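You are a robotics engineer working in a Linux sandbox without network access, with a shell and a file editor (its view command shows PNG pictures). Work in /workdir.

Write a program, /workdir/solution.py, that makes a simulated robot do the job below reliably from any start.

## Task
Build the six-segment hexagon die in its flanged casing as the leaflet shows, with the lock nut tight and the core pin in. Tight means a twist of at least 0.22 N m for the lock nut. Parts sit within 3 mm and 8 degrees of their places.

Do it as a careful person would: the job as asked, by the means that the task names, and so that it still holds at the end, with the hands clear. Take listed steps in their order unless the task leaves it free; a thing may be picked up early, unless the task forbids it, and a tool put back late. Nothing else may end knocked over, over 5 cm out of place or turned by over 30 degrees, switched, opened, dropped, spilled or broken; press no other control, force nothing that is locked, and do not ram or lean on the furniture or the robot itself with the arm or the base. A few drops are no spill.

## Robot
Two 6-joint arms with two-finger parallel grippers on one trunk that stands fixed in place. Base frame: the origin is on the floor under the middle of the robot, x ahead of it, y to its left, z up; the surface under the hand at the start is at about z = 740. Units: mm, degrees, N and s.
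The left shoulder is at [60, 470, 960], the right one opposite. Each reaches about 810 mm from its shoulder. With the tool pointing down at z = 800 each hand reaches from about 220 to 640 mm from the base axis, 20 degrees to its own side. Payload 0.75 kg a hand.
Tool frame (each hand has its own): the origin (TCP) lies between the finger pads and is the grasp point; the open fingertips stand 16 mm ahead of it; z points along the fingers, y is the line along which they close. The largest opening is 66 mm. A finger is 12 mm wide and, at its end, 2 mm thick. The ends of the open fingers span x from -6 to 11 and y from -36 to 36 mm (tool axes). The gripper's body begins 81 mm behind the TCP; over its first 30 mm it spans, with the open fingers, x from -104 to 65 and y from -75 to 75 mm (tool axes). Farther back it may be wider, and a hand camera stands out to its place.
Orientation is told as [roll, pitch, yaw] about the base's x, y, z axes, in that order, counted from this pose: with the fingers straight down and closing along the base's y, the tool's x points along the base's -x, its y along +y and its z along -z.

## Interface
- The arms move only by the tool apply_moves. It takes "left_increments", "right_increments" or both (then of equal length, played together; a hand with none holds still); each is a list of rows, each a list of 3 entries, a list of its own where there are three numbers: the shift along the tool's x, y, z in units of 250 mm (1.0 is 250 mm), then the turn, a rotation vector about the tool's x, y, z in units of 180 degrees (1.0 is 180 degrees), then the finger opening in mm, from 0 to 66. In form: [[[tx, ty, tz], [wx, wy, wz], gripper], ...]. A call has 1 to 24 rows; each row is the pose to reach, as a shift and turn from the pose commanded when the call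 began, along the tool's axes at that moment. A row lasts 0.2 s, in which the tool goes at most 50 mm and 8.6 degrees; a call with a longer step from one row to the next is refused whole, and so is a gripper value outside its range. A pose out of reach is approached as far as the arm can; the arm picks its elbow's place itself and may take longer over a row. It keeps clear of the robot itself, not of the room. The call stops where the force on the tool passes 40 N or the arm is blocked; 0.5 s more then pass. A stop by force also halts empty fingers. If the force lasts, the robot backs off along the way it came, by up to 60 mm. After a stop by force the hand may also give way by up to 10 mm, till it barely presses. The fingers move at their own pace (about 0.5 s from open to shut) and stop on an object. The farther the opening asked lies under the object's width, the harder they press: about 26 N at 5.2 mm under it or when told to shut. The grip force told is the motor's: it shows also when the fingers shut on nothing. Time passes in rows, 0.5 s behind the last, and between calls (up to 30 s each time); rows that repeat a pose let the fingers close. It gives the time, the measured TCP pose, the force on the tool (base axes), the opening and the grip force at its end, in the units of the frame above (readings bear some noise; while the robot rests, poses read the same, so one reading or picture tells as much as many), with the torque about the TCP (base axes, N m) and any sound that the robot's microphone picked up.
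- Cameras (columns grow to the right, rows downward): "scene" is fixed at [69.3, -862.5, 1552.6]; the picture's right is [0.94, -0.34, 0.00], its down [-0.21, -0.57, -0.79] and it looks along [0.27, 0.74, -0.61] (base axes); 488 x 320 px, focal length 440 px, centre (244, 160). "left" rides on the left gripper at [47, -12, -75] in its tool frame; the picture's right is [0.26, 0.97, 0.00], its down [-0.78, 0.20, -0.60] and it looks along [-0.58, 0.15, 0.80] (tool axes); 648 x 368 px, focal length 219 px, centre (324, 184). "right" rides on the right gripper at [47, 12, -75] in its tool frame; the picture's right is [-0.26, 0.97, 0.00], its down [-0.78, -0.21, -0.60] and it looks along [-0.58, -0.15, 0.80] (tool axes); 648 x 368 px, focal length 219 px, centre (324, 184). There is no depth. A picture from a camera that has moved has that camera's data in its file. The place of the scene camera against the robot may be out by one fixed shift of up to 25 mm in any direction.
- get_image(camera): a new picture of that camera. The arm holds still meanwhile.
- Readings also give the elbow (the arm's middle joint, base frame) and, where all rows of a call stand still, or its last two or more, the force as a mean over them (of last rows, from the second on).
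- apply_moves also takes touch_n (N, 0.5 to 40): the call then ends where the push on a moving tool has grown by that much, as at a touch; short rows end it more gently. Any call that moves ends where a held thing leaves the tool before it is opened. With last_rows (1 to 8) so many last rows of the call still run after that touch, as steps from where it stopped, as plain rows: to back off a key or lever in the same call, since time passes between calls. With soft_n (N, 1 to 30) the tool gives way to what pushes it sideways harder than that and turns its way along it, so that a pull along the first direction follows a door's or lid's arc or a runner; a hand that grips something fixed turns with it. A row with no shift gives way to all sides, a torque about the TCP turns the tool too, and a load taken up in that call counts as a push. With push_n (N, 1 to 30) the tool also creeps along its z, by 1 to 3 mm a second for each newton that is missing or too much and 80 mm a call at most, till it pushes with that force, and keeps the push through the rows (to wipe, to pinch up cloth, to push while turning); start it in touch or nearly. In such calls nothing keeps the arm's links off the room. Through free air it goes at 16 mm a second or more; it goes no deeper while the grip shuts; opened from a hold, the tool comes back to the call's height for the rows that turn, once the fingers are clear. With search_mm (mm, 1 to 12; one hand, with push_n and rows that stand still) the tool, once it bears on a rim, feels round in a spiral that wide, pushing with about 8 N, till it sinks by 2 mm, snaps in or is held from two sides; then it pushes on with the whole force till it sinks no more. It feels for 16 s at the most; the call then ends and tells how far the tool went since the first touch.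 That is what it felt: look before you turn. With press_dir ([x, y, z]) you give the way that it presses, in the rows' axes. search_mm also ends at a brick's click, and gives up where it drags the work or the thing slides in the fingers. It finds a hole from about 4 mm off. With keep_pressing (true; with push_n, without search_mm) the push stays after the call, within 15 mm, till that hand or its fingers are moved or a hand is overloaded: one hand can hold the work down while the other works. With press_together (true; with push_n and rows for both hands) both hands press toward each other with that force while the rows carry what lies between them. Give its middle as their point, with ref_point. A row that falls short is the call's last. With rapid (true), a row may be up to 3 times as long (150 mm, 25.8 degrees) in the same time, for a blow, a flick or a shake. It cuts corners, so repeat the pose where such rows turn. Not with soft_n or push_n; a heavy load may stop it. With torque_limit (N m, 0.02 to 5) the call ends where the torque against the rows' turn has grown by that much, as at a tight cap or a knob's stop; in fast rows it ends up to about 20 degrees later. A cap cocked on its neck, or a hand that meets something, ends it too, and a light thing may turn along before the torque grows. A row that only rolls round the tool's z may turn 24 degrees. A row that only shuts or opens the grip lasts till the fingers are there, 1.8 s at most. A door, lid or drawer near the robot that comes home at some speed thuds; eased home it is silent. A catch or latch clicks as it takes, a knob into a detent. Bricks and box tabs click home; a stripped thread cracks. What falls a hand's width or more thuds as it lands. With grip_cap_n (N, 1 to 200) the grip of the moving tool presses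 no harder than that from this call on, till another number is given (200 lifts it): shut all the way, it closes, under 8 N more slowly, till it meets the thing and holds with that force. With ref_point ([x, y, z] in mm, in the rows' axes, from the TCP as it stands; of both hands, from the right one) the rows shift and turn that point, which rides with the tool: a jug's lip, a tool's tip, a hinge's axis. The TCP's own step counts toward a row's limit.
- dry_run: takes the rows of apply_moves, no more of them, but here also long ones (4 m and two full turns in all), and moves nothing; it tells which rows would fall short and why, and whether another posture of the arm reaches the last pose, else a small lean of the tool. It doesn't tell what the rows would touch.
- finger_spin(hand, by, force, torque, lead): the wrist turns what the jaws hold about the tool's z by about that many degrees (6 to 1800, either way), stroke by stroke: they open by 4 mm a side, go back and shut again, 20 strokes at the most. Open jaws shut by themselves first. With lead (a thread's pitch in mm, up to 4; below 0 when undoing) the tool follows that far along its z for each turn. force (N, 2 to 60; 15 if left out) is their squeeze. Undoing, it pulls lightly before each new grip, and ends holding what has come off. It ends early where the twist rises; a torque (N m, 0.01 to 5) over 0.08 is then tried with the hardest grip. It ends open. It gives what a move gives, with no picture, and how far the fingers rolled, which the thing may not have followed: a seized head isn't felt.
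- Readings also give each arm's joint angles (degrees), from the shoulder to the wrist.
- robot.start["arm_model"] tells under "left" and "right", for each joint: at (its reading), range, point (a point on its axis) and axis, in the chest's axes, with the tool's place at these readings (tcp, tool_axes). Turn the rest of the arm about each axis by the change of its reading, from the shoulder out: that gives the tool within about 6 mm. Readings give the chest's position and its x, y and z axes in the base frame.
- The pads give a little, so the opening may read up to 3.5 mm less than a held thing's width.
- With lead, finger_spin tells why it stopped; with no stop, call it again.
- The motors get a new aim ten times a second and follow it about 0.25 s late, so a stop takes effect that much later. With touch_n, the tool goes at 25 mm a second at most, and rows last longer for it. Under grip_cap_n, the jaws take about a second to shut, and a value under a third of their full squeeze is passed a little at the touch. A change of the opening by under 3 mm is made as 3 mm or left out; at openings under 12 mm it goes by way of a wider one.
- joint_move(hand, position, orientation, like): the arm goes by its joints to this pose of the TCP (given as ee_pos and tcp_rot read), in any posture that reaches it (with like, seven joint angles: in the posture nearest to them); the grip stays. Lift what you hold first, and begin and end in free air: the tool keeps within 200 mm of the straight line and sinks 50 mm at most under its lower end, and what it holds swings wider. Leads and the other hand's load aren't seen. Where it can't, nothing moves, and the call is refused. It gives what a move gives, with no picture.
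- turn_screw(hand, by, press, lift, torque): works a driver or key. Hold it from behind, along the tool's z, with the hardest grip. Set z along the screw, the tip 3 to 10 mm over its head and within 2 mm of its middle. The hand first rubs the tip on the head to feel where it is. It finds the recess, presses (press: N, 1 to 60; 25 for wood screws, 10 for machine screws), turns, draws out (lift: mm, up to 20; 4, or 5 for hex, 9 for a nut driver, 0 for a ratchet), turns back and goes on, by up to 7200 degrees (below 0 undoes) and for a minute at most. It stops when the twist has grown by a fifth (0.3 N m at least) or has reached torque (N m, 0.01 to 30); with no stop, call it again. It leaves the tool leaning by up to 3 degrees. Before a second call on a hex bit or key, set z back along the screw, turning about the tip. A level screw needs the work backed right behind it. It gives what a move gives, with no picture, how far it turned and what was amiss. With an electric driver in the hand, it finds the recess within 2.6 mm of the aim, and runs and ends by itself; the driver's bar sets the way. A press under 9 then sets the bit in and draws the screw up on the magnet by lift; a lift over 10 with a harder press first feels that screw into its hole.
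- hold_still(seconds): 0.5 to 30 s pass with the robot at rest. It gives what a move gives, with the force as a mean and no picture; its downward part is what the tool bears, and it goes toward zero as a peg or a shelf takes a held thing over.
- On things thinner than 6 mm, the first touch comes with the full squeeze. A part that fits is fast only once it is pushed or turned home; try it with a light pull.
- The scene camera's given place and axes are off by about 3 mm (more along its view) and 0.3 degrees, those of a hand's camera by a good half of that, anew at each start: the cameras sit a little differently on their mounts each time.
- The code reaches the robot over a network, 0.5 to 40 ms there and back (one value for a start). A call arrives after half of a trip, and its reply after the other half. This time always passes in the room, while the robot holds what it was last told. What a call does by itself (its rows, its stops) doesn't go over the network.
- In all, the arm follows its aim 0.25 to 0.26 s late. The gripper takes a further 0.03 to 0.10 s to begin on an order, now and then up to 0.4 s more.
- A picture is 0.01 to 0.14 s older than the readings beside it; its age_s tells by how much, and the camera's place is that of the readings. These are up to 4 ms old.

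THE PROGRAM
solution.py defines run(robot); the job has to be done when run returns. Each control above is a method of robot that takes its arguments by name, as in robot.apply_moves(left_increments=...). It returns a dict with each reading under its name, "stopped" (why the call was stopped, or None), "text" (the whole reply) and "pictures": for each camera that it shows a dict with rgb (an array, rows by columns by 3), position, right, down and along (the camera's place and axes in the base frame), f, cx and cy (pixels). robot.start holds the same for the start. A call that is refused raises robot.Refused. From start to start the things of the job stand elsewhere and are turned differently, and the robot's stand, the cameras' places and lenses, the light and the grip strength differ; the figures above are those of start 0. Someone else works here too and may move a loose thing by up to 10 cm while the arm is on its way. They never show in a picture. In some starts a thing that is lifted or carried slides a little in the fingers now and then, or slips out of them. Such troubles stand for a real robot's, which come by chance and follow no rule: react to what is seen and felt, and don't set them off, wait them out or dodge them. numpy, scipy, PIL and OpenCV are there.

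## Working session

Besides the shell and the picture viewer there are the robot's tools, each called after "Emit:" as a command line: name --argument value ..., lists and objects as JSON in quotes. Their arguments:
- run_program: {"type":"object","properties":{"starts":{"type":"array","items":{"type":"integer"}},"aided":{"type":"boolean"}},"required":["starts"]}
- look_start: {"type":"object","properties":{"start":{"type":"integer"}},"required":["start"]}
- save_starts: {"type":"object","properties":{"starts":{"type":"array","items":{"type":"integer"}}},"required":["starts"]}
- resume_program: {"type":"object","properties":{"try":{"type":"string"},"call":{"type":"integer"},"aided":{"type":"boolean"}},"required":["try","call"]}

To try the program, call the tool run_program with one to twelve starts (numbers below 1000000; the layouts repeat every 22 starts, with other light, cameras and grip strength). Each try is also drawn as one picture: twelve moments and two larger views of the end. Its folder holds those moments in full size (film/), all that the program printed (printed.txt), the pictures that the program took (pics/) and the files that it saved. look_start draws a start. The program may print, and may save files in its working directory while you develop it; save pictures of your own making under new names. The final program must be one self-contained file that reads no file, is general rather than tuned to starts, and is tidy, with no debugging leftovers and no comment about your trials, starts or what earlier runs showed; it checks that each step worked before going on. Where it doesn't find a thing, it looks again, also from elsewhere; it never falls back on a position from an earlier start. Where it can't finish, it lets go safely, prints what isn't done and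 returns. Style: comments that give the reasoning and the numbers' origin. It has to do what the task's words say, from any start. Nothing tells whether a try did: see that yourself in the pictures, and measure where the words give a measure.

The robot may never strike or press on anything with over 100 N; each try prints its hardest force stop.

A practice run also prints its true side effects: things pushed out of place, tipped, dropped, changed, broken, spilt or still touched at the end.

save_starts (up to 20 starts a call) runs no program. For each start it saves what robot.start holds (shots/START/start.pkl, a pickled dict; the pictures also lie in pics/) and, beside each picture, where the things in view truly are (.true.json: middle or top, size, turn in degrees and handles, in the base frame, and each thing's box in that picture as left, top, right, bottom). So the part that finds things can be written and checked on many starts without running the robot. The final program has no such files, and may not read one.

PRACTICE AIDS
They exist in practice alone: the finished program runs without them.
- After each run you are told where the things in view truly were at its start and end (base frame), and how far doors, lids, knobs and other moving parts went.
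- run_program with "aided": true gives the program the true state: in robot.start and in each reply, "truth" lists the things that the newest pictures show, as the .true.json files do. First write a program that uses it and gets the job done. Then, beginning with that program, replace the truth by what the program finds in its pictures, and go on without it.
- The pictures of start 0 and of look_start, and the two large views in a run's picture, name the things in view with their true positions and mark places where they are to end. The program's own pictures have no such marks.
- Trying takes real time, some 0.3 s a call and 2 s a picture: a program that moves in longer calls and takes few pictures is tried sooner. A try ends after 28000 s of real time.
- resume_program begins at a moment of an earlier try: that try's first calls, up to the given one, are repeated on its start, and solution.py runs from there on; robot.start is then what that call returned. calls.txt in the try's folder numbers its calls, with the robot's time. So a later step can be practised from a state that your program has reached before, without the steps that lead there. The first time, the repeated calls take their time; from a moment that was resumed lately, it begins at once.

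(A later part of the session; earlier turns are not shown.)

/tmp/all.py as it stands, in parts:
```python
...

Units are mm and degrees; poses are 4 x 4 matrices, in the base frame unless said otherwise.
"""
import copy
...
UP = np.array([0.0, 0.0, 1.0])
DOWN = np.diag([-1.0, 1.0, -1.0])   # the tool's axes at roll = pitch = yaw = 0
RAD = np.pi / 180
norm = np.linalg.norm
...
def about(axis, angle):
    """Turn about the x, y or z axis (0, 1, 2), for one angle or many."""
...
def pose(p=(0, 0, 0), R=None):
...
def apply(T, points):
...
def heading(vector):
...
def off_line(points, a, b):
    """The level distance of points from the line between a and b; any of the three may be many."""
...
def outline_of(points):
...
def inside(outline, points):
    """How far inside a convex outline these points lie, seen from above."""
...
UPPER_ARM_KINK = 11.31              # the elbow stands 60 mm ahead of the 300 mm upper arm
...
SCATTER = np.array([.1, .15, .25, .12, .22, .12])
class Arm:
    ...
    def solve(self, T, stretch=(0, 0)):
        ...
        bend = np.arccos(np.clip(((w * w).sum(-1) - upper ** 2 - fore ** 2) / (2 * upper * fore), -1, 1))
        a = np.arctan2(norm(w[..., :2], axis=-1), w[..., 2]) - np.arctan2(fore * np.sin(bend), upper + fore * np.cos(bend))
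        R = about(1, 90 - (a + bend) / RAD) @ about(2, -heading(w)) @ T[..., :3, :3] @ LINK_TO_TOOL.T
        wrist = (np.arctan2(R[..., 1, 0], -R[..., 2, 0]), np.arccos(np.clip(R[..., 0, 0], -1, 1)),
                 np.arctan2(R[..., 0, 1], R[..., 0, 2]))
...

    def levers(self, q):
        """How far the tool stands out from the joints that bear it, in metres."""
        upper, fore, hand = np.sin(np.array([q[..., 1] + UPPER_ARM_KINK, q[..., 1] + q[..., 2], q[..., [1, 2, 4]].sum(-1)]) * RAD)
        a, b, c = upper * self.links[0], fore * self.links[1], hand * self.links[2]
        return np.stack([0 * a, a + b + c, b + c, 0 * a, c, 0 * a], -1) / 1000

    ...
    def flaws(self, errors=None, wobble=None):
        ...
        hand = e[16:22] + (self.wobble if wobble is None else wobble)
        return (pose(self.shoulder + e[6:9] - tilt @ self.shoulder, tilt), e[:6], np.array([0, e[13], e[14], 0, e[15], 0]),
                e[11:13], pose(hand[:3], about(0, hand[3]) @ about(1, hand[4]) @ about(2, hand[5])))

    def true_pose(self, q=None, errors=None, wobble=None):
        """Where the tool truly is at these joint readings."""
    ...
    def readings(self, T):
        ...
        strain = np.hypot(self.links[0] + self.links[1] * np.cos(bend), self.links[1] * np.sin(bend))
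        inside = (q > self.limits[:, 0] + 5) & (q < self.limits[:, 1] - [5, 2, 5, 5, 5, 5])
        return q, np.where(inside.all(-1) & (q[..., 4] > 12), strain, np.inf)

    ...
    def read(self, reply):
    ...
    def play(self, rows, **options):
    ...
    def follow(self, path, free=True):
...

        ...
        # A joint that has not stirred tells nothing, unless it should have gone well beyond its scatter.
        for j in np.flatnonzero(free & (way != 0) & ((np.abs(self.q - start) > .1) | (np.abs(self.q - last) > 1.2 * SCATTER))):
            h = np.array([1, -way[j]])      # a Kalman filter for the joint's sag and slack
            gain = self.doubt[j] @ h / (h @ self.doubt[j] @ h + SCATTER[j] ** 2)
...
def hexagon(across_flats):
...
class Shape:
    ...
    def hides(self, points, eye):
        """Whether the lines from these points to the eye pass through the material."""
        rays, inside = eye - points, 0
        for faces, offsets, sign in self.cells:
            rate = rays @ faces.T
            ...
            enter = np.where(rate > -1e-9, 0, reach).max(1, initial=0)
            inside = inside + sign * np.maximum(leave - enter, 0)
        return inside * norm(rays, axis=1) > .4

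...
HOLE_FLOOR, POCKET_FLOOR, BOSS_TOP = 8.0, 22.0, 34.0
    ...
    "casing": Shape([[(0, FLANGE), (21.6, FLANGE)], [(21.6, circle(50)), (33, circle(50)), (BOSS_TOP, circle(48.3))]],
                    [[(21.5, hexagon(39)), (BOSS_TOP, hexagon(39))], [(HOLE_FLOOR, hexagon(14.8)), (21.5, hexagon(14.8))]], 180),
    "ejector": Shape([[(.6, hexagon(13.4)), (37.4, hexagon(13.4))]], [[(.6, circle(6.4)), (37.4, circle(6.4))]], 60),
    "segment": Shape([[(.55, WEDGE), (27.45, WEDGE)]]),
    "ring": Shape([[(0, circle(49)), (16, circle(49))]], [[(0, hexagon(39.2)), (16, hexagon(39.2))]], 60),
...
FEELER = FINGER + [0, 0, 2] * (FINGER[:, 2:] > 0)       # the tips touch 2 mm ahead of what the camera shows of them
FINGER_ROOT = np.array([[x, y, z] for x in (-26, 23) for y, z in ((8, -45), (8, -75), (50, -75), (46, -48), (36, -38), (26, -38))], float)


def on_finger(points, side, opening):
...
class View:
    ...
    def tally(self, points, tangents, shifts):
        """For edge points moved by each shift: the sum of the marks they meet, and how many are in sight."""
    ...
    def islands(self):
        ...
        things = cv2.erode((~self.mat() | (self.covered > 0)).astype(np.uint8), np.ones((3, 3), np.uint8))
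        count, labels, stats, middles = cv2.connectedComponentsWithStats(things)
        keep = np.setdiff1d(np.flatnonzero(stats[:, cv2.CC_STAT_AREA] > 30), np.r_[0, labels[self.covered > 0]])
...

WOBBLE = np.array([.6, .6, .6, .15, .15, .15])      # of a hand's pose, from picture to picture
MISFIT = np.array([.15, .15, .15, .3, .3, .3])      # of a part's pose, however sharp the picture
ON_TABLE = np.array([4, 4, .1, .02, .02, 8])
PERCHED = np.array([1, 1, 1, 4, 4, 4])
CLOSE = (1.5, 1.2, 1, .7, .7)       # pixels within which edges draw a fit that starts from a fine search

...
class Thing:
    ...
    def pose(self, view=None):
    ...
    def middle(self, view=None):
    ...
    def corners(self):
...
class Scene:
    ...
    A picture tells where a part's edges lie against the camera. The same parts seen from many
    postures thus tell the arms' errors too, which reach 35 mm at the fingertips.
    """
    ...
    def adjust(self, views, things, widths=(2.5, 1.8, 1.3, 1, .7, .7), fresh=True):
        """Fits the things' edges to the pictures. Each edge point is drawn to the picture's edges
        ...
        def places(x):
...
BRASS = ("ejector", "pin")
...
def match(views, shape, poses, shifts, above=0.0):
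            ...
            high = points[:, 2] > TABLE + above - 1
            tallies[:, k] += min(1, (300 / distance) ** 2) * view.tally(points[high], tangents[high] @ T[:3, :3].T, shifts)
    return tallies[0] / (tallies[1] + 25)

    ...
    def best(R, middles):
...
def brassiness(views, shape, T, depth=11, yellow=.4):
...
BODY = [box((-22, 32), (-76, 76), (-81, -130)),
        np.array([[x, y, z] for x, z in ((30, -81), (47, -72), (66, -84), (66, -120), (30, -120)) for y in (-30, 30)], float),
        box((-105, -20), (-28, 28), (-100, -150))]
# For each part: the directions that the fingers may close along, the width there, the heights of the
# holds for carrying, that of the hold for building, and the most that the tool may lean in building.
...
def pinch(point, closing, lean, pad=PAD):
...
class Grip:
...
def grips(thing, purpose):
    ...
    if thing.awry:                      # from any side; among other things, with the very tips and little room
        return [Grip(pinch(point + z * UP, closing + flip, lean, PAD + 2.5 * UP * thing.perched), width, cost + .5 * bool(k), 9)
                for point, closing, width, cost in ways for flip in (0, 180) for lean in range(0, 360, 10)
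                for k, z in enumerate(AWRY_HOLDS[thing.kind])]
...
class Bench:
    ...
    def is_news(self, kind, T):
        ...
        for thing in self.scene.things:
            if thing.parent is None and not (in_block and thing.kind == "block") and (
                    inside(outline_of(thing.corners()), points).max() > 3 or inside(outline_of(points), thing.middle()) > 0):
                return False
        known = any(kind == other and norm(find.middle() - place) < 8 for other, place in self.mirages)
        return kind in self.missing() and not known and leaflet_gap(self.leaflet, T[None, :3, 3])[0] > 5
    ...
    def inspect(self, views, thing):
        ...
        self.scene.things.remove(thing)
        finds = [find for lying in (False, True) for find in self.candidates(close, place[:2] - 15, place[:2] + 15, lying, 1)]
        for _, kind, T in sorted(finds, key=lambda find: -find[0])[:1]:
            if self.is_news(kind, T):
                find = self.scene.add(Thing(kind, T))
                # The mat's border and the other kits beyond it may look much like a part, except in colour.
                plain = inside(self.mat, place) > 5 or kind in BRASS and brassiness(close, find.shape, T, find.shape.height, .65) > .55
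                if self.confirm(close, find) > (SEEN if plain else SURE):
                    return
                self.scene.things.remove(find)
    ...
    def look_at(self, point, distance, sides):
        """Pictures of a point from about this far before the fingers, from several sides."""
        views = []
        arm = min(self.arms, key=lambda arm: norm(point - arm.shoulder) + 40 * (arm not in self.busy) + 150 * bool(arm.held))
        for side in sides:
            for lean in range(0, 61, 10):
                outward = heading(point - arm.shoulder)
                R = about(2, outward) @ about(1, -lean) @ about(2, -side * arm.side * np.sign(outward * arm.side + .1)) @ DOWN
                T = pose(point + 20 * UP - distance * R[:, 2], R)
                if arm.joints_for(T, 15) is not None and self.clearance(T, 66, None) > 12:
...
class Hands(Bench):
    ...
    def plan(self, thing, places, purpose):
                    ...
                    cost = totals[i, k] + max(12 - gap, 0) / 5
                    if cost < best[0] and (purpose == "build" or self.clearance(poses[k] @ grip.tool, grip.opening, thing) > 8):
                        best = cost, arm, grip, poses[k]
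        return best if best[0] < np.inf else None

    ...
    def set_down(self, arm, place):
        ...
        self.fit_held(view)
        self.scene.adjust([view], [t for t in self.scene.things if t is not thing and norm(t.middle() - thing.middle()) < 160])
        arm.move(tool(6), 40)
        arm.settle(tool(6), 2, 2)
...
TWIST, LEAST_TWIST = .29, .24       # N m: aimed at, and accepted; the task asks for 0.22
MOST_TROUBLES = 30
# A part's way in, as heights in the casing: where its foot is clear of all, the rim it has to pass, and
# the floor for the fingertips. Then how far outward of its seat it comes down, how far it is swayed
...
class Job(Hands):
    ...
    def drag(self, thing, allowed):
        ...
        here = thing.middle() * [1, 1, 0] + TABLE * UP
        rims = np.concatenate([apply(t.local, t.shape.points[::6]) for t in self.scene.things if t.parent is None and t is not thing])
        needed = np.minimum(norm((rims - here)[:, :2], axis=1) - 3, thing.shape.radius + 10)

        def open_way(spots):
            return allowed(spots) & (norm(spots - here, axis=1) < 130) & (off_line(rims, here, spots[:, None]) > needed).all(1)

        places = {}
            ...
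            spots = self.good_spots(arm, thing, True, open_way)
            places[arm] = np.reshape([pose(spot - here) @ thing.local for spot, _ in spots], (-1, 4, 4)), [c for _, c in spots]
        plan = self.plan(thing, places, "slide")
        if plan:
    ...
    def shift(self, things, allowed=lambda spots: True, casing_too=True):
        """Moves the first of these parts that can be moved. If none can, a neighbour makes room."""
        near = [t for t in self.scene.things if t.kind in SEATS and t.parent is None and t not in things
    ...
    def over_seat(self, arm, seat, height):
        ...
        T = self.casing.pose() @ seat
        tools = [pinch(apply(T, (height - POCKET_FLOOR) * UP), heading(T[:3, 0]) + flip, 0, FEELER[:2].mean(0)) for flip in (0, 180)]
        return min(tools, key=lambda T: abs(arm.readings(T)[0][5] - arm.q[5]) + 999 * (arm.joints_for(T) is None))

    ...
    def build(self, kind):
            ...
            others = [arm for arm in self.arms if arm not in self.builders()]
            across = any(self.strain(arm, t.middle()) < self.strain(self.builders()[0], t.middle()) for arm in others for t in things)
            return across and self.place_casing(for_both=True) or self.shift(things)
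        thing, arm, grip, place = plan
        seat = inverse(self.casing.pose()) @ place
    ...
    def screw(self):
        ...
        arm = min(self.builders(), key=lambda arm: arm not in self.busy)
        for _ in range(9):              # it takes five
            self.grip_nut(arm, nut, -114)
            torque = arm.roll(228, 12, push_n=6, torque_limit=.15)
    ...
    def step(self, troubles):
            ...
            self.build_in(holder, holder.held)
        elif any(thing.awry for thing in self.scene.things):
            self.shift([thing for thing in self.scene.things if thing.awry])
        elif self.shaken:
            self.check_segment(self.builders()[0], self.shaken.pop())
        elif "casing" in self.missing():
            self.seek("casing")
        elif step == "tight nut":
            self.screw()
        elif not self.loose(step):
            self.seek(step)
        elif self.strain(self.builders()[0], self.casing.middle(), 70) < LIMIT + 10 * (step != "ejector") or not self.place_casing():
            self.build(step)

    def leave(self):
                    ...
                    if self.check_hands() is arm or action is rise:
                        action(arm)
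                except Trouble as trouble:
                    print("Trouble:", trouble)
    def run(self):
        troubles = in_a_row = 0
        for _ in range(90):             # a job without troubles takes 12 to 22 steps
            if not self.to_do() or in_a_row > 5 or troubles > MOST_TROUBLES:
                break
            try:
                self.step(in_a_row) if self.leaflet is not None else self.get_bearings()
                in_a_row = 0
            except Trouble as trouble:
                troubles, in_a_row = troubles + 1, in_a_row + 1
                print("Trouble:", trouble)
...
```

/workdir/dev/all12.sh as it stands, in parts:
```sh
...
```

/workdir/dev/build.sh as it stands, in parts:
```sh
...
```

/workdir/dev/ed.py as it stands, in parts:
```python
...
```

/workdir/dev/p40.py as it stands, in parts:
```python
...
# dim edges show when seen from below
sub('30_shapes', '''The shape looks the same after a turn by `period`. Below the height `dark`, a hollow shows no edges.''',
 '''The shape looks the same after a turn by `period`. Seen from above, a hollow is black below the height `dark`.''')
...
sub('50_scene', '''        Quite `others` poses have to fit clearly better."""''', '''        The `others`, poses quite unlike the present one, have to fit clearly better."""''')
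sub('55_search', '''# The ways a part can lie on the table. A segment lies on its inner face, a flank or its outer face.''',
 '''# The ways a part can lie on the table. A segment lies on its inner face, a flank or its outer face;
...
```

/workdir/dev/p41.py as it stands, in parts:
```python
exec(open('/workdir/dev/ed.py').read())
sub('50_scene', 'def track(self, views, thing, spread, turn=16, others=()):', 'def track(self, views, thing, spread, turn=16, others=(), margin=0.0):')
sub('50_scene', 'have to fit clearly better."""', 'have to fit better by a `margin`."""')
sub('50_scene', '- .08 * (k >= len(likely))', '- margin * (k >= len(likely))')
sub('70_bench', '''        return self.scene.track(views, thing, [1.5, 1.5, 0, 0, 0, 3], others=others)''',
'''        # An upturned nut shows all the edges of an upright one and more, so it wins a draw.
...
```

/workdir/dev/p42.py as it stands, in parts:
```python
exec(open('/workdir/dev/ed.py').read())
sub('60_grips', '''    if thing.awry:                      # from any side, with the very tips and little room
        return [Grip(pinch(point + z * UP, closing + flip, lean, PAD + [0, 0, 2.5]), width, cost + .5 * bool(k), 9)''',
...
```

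```bash
cd /workdir; python3 - <<'E'
exec(open('dev/ed.py').read())
sub('10_base','''Units are mm and degrees; poses are 4 x 4 matrices, in the base frame unless said otherwise.
''','''The arms' readings are off by far more than the parts' play. So the hand cameras' pictures are fitted with
the parts' edges, which tells both where the parts are and how the arms err (Scene). Each part is looked at
before it is taken, in the fingers, and together with the casing; it is lowered lightly, and checked in its
seat by eye or by touch. Every step starts from what is known then, so a part that has been moved or has
slipped out is searched for and taken again (Job.step).

Units are mm and degrees; poses are 4 x 4 matrices, in the base frame unless said otherwise.
''')
sub('20_arm','''        a = np.arctan2(norm(w[..., :2], axis=-1), w[..., 2]) - np.arctan2(fore * np.sin(bend), upper + fore * np.cos(bend))
''','''        a = np.arctan2(norm(w[..., :2], axis=-1), w[..., 2])
        a = a - np.arctan2(fore * np.sin(bend), upper + fore * np.cos(bend))
''')
sub('20_arm','''        upper, fore, hand = np.sin(np.array([q[..., 1] + UPPER_ARM_KINK, q[..., 1] + q[..., 2], q[..., [1, 2, 4]].sum(-1)]) * RAD)
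        a, b, c = upper * self.links[0], fore * self.links[1], hand * self.links[2]
''','''        slopes = q[..., 1] + UPPER_ARM_KINK, q[..., 1] + q[..., 2], q[..., [1, 2, 4]].sum(-1)
        a, b, c = (link * np.sin(slope * RAD) for link, slope in zip(self.links, slopes))
''')
sub('20_arm','''        return (pose(self.shoulder + e[6:9] - tilt @ self.shoulder, tilt), e[:6], np.array([0, e[13], e[14], 0, e[15], 0]),
                e[11:13], pose(hand[:3], about(0, hand[3]) @ about(1, hand[4]) @ about(2, hand[5])))
''','''        return (pose(self.shoulder + e[6:9] - tilt @ self.shoulder, tilt), e[:6],
                np.array([0, e[13], e[14], 0, e[15], 0]), e[11:13],
                pose(hand[:3], about(0, hand[3]) @ about(1, hand[4]) @ about(2, hand[5])))
''')
sub('20_arm','''        for j in np.flatnonzero(free & (way != 0) & ((np.abs(self.q - start) > .1) | (np.abs(self.q - last) > 1.2 * SCATTER))):
''','''        telling = (np.abs(self.q - start) > .1) | (np.abs(self.q - last) > 1.2 * SCATTER)
        for j in np.flatnonzero(free & (way != 0) & telling):
''')
sub('20_arm','''        inside = (q > self.limits[:, 0] + 5) & (q < self.limits[:, 1] - [5, 2, 5, 5, 5, 5])
        return q, np.where(inside.all(-1) &''','''        in_range = (q > self.limits[:, 0] + 5) & (q < self.limits[:, 1] - [5, 2, 5, 5, 5, 5])
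        return q, np.where(in_range.all(-1) &''')
sub('30_shapes','''        rays, inside = eye - points, 0
''','''        rays, share = eye - points, 0
''')
sub('30_shapes','''            inside = inside + sign * np.maximum(leave - enter, 0)
        return inside * norm''','''            share = share + sign * np.maximum(leave - enter, 0)
        return share * norm''')
sub('30_shapes','''                    [[(21.5, hexagon(39)), (BOSS_TOP, hexagon(39))], [(HOLE_FLOOR, hexagon(14.8)), (21.5, hexagon(14.8))]], 180),
''','''                    [[(21.5, hexagon(39)), (BOSS_TOP, hexagon(39))],
                     [(HOLE_FLOOR, hexagon(14.8)), (21.5, hexagon(14.8))]], 180),
''')
sub('30_shapes','''FINGER_ROOT = np.array([[x, y, z] for x in (-26, 23) for y, z in ((8, -45), (8, -75), (50, -75), (46, -48), (36, -38), (26, -38))], float)
''','''FINGER_ROOT = np.array([[x, y, z] for x in (-26, 23)
                        for y, z in ((8, -45), (8, -75), (50, -75), (46, -48), (36, -38), (26, -38))], float)
''')
sub('40_view','count, labels, stats, middles = cv2','_, labels, stats, middles = cv2')
sub('50_scene','''ON_TABLE = np.array([4, 4, .1, .02, .02, 8])
PERCHED = np.array([1, 1, 1, 4, 4, 4])
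''','''ON_TABLE = np.array([4, 4, .1, .02, .02, 8])        # of a part's first estimate; the table fixes height and tilt
PERCHED = np.array([1, 1, 1, 4, 4, 4])              # the same for a part that has fallen onto another
''')
sub('50_scene','''WOBBLE = np.array([.6,''','''# Doubts, as standard deviations of three shifts and three turns.
WOBBLE = np.array([.6,''')
sub('50_scene',"which reach 35 mm at the fingertips.","which add up to centimetres at the fingertips.")
sub('55_search','''            tallies[:, k] += min(1, (300 / distance) ** 2) * view.tally(points[high], tangents[high] @ T[:3, :3].T, shifts)
''','''            weight = min(1, (300 / distance) ** 2)
            tallies[:, k] += weight * view.tally(points[high], tangents[high] @ T[:3, :3].T, shifts)
''')
sub('60_grips','''        np.array([[x, y, z] for x, z in ((30, -81), (47, -72), (66, -84), (66, -120), (30, -120)) for y in (-30, 30)], float),
''','''        np.array([[x, y, z] for x, z in ((30, -81), (47, -72), (66, -84), (66, -120), (30, -120))
                  for y in (-30, 30)], float),
''')
sub('60_grips','''        return [Grip(pinch(point + z * UP, closing + flip, lean, PAD + 2.5 * UP * thing.perched), width, cost + .5 * bool(k), 9)
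''','''        pad = PAD + 2.5 * UP * thing.perched
        return [Grip(pinch(point + z * UP, closing + flip, lean, pad), width, cost + .5 * bool(k), 9)
''')
sub('70_bench','''            if thing.parent is None and not (in_block and thing.kind == "block") and (
                    inside(outline_of(thing.corners()), points).max() > 3 or inside(outline_of(points), thing.middle()) > 0):
''','''            if thing.parent is None and not (in_block and thing.kind == "block") and (
                    inside(outline_of(thing.corners()), points).max() > 3
                    or inside(outline_of(points), thing.middle()) > 0):
''')
sub('70_bench','''        finds = [find for lying in (False, True) for find in self.candidates(close, place[:2] - 15, place[:2] + 15, lying, 1)]
''','''        finds = [find for lying in (False, True)
                 for find in self.candidates(close, place[:2] - 15, place[:2] + 15, lying, 1)]
''')
sub('70_bench','''                plain = inside(self.mat, place) > 5 or kind in BRASS and brassiness(close, find.shape, T, find.shape.height, .65) > .55
                if self.confirm(close, find) > (SEEN if plain else SURE):
''','''                brass = kind in BRASS and brassiness(close, find.shape, T, find.shape.height, .65) > .55
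                if self.confirm(close, find) > (SEEN if brass or inside(self.mat, place) > 5 else SURE):
''')
sub('70_bench','''        views = []
        arm = min(self.arms, key=lambda arm: norm(point - arm.shoulder) + 40 * (arm not in self.busy) + 150 * bool(arm.held))
        for side in sides:
            for lean in range(0, 61, 10):
                outward = heading(point - arm.shoulder)
                R = about(2, outward) @ about(1, -lean) @ about(2, -side * arm.side * np.sign(outward * arm.side + .1)) @ DOWN
''','''        arm = min(self.arms, key=lambda a: norm(point - a.shoulder) + 40 * (a not in self.busy) + 150 * bool(a.held))
        outward, views = heading(point - arm.shoulder), []
        for side in sides:
            turn = -side * arm.side * np.sign(outward * arm.side + .1)
            for lean in range(0, 61, 10):
                R = about(2, outward) @ about(1, -lean) @ about(2, turn) @ DOWN
''')
sub('80_hands','''                    if cost < best[0] and (purpose == "build" or self.clearance(poses[k] @ grip.tool, grip.opening, thing) > 8):
''','''                    if cost < best[0] and (purpose == "build"
                                           or self.clearance(poses[k] @ grip.tool, grip.opening, thing) > 8):
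''')
sub('80_hands','''        self.scene.adjust([view], [t for t in self.scene.things if t is not thing and norm(t.middle() - thing.middle()) < 160])
''','''        near = [t for t in self.scene.things if t is not thing and norm(t.middle() - thing.middle()) < 160]
        self.scene.adjust([view], near)
''')
sub('90_job','''        rims = np.concatenate([apply(t.local, t.shape.points[::6]) for t in self.scene.things if t.parent is None and t is not thing])
''','''        others = [t for t in self.scene.things if t.parent is None and t is not thing]
        rims = np.concatenate([apply(t.local, t.shape.points[::6]) for t in others])
''')
sub('90_job','''            return allowed(spots) & (norm(spots - here, axis=1) < 130) & (off_line(rims, here, spots[:, None]) > needed).all(1)
''','''            clear = (off_line(rims, here, spots[:, None]) > needed).all(1)
            return allowed(spots) & (norm(spots - here, axis=1) < 130) & clear
''')
sub('90_job','''            places[arm] = np.reshape([pose(spot - here) @ thing.local for spot, _ in spots], (-1, 4, 4)), [c for _, c in spots]
''','''            poses = np.reshape([pose(spot - here) @ thing.local for spot, _ in spots], (-1, 4, 4))
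            places[arm] = poses, [cost for _, cost in spots]
''')
sub('90_job','''If none can, a neighbour makes room."""''','''If none can, a neighbour makes room;
        the casing does so last, and only with `casing_too`."""''')
sub('90_job','''        tools = [pinch(apply(T, (height - POCKET_FLOOR) * UP), heading(T[:3, 0]) + flip, 0, FEELER[:2].mean(0)) for flip in (0, 180)]
''','''        point = apply(T, (height - POCKET_FLOOR) * UP)
        tools = [pinch(point, heading(T[:3, 0]) + flip, 0, FEELER[:2].mean(0)) for flip in (0, 180)]
''')
sub('90_job','''            across = any(self.strain(arm, t.middle()) < self.strain(self.builders()[0], t.middle()) for arm in others for t in things)
''','''            across = any(self.strain(arm, t.middle()) < self.strain(self.builders()[0], t.middle())
                         for arm in others for t in things)
''')
sub('90_job','''        for _ in range(9):              # it takes five
''','''        for _ in range(9):              # three turns of thread make five strokes; the rest are to spare
''')
sub('90_job','''        elif any(thing.awry for thing in self.scene.things):
            self.shift([thing for thing in self.scene.things if thing.awry])
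        elif self.shaken:
            self.check_segment(self.builders()[0], self.shaken.pop())
        elif "casing" in self.missing():
            self.seek("casing")
''','''        elif "casing" in self.missing():
            self.seek("casing")
        elif any(thing.awry for thing in self.scene.things):
            self.shift([thing for thing in self.scene.things if thing.awry])
        elif self.shaken:
            self.check_segment(self.builders()[0], self.shaken.pop())
''')
sub('90_job','''        elif self.strain(self.builders()[0], self.casing.middle(), 70) < LIMIT + 10 * (step != "ejector") or not self.place_casing():
            self.build(step)
''','''        else:                           # once the building has begun, the casing is less readily moved
            reached = self.strain(self.builders()[0], self.casing.middle(), 70) < LIMIT + 10 * (step != "ejector")
            if reached or not self.place_casing():
                self.build(step)
''')
sub('90_job','''        for _ in range(90):             # a job without troubles takes 12 to 22 steps
''','''        for _ in range(MOST_STEPS):
''')
sub('90_job','''MOST_TROUBLES = 30
''','''# Limits that end a hopeless job. Each of the eleven parts may take several steps to bring within reach.
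MOST_STEPS, MOST_TROUBLES, MOST_IN_A_ROW = 90, 30, 5
''')
sub('90_job','in_a_row > 5 or','in_a_row > MOST_IN_A_ROW or')
sub('90_job','''                self.step(in_a_row) if self.leaflet is not None else self.get_bearings()
                in_a_row = 0
            except Trouble as trouble:
''','''                if self.leaflet is None:
                    self.get_bearings()
                else:
                    self.step(in_a_row)
                in_a_row = 0
            except (Trouble, ValueError) as trouble:        # the latter: a fit that has broken down
''')
sub('90_job','''                        action(arm)
                except Trouble as trouble:''','''                        action(arm)
                except (Trouble, ValueError) as trouble:''')
E
cat src/*.py > /tmp/all.py; python3 -m py_compile /tmp/all.py; awk 'length>122' /tmp/all.py | wc -l; grep -n -i -E "trial|earlier|run [0-9]|start [0-9]|debug|todo|hack|tried" /tmp/all.py | cut -c1-160
```

```text
0
1439:        So those poses are tried too."""
1532:        tried = sum(4 * (norm((takes - T) * [30, 30, 30, 1], axis=(1, 2)) < 15) for T in self.misses)
1534:            take = np.maximum(self.ease(arm, takes), self.ease(arm, self.stand_off(takes))) + tried
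2205:        """Does what comes next. Each step starts from what is known then, so any may be tried again."""
```

```bash
cd /workdir; dev/build.sh -; time bash dev/all12.sh | cut -c1-200 | tail -26
```

```text
0 13 1s l:eje20>(276,-32) r:eje0 r:seg0 r:seg0 r:SLIDEcas0>(300,-10) l:seg0 l:seg0 l:seg10 l:seg30>(444,88) l:seg0 l:rin0 r:nut0 r:pin10
1 12 1s r:eje0 r:seg0 r:SLIDEcas0>(300,-10) l:seg0 l:seg0 l:seg0 l:seg0 r:seg30>(552,-296) r:seg0 r:rin0 l:nut0 r:pin0
2 12 1s l:SLIDEcas15>(480,120) r:eje0>(336,4) l:eje0 l:seg0 l:seg0 l:seg0 l:seg0 l:SLIDEcas0>(320,0) r:seg10 r:rin10 r:nut0 r:pin30
3 12 1s l:SLIDEcas0>(290,30) r:eje0 l:seg0 l:seg0 l:seg0 l:seg0 l:seg5 l:seg20>(540,220) l:seg0 r:rin0 l:nut0 r:pin20
4 13 1s l:eje0 l:seg0 l:seg10 l:seg10 l:SLIDEcas0>(300,10) r:seg5 r:seg15>(444,-92) r:seg0 l:seg25>(456,100) l:seg0 l:rin0 r:nut0 r:pin35
5 14 1s l:SLIDEcas5>(510,180) r:eje55>(324,4) l:eje0 l:seg0 l:seg0 l:seg0 l:seg0 l:seg0 l:seg10 l:SLIDEcas0>(320,0) r:rin30>(456,-104) r:rin0 r:nut0 r:pin30
6 15 3s l:SLIDEcas25>(460,110) r:eje10>(266,23 L180) l:eje40>(288,64) l:eje0 l:seg0 l:seg0 l:seg10 l:seg10 l:SLIDEcas0>(320,0) r:seg0 l:seg45>(468,112) l:seg0 r:rin0 r:nut0 r:pin5
7 15 1s r:eje20 r:seg0 r:SLIDEcas0>(290,-30) l:seg0 r:seg35>(480,-128) r:seg0 l:seg25>(468,112) l:seg0 r:seg25>(492,-140) r:seg0 l:seg40>(528,196) l:seg0 l:rin5 r:nut0 r:pin0
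8 13 1s l:SLIDEcas15>(480,140) r:eje0>(276,40) l:eje0 l:seg0 l:seg0 l:seg0 l:seg0 l:seg5 l:SLIDEcas0>(320,0) r:seg5 l:rin5 r:nut0 r:pin10
9 13 1s l:eje60>(528,196) l:eje0 l:seg0 l:seg0 l:seg0 l:seg10 l:SLIDEcas0>(300,10) r:seg0 r:seg0 r:rin0 r:nut20>(456,-104) r:nut0 r:pin15
10 14 1s l:SLIDEcas0>(320,0) r:eje40>(480,-128) r:eje0 l:seg0 l:seg0 l:seg5 l:seg5 r:seg35>(480,-128) r:seg0 l:seg25>(528,196) l:seg0 l:rin0 r:nut0 r:pin45
11 12 1s l:eje0 l:seg0 l:seg0 l:seg0 l:seg10 l:SLIDEcas0>(320,0) r:seg0 r:seg20>(540,-224) r:seg0 r:rin0 r:nut0 r:pin5
12 15 1s l:SLIDEcas5>(450,100) l:SLIDEcas0>(300,10) r:eje0 r:seg0 l:seg0 r:seg5 r:seg20>(456,-104) r:seg0 r:seg35>(480,-128) r:seg0 r:seg30>(492,-140) r:seg0 r:rin0 r:nut0 r:pin0
13 12 1s r:eje10 r:seg0 r:seg0 r:seg0 r:seg10 r:SLIDEcas0>(320,0) l:seg0 l:seg0 r:rin0 r:nut20>(480,-128) r:nut0 r:pin0
14 12 1s r:SLIDEcas0>(340,0) l:eje20 l:seg0 l:seg0 l:seg0 l:seg0 l:seg10 l:seg25>(468,112) l:seg0 l:rin0 r:nut0 r:pin30
15 12 1s r:eje0>(312,16) l:eje0 l:seg0 l:seg0 l:seg0 l:seg0 l:seg0 l:seg10 l:rin0 l:SLIDEcas0>(300,10) r:nut0 r:pin20
16 13 1s l:eje20 l:seg0 l:seg0 l:seg0 l:seg0 l:SLIDEcas0>(300,10) r:seg0 l:seg20>(552,244) l:seg0 r:rin0 l:nut35>(468,112) l:nut0 r:pin5
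17 15 2s l:SLIDEcas5>(530,210) r:eje25>(288,-20) l:eje0 l:seg0 l:seg0 l:seg0 l:seg0 r:seg10>(336,4) l:seg0 r:seg0>(312,-8) l:seg0 l:rin0 l:nut20>(456,100) l:nut0 l:pin40
18 13 1s l:eje15 l:seg0 l:seg0 l:seg0 l:seg0 l:seg0 l:seg0 l:rin25>(480,124) l:rin0 l:SLIDEcas0>(300,10) l:nut10>(420,64) l:nut0 r:pin0
19 14 1s r:eje5 r:seg10 r:SLIDEcas0>(320,0) l:seg0 l:seg5 l:seg25>(420,64) l:seg0 l:seg25>(468,112) l:seg0 r:seg20>(504,-320) r:seg0 l:rin0 r:nut0 r:pin0
20 12 1s r:eje0 r:seg0 r:seg0 r:seg0 r:seg5 r:SLIDEcas0>(300,-10) l:seg0 l:seg0 l:rin0 l:nut30>(432,76) l:nut0 r:pin5
21 16 2s r:eje0 l:seg0>(276,-20) r:seg0 l:seg15>(288,-44) r:seg0 l:seg0>(276,-20) r:seg0 l:seg0>(276,-20) r:seg0 l:seg0>(276,-20) r:seg0 l:seg0>(276,-20) r:seg0 r:rin0 r:nut0 r:pin10
real	0m12.237s
user	0m22.041s
sys	0m1.103s
```

```bash
cd /workdir; cat dev/tgb.py | head -30; export OMP_NUM_THREADS=1; time (timeout 400 python3 dev/tgb.py 83 91 2>&1 | cut -c1-250 | tail -10)
```

```text
exec(open('/workdir/dev/lib.py').read())
for s in sys.argv[1:]:
    s=int(s); R,arms,views=survey(s); job=Job(R); job.arms=arms; job.scene=Scene(arms); job.survey=lambda: views; job.park=lambda a:None; n=[]
    job.look_at=lambda p,*a:(n.append(p.round()),[v for v in views if v.sees(p[None],330)[0]])[1]
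    for a in arms: a.resync=lambda:None
    t0=time.time(); job.get_bearings(); print(s,'missing',job.missing(),'close looks',len(n),'awry',[t.kind for t in job.scene.things if t.awry],'lying',[t.kind for t in job.scene.things if lies(t.local)],len(job.scene.cov),'%.0fs'%(time.time()-t0),flush=True)
83 missing [] close looks 0 awry [] lying [] 116 39s
91 missing [] close looks 0 awry [] lying [] 116 31s
real	1m10.429s
user	1m10.083s
sys	0m0.429s
```

```bash
cd /workdir; cat src/*.py > solution.py; python3 -m py_compile solution.py; cp solution.py final_v1.py; grep -c "" solution.py; grep -n -E "open\(|pickle|import |print\(" solution.py
```

```text
2261
11:import copy
12:import functools
14:import cv2
15:import numpy as np
16:from scipy.ndimage import maximum_filter, minimum_filter
17:from scipy.optimize import least_squares
18:from scipy.spatial import ConvexHull
19:from scipy.spatial.transform import Rotation
2239:                    print("Trouble:", trouble)
2254:                print("Trouble:", trouble)
2256:        print("Not done: " + ", ".join(self.to_do()) if self.to_do() else
```

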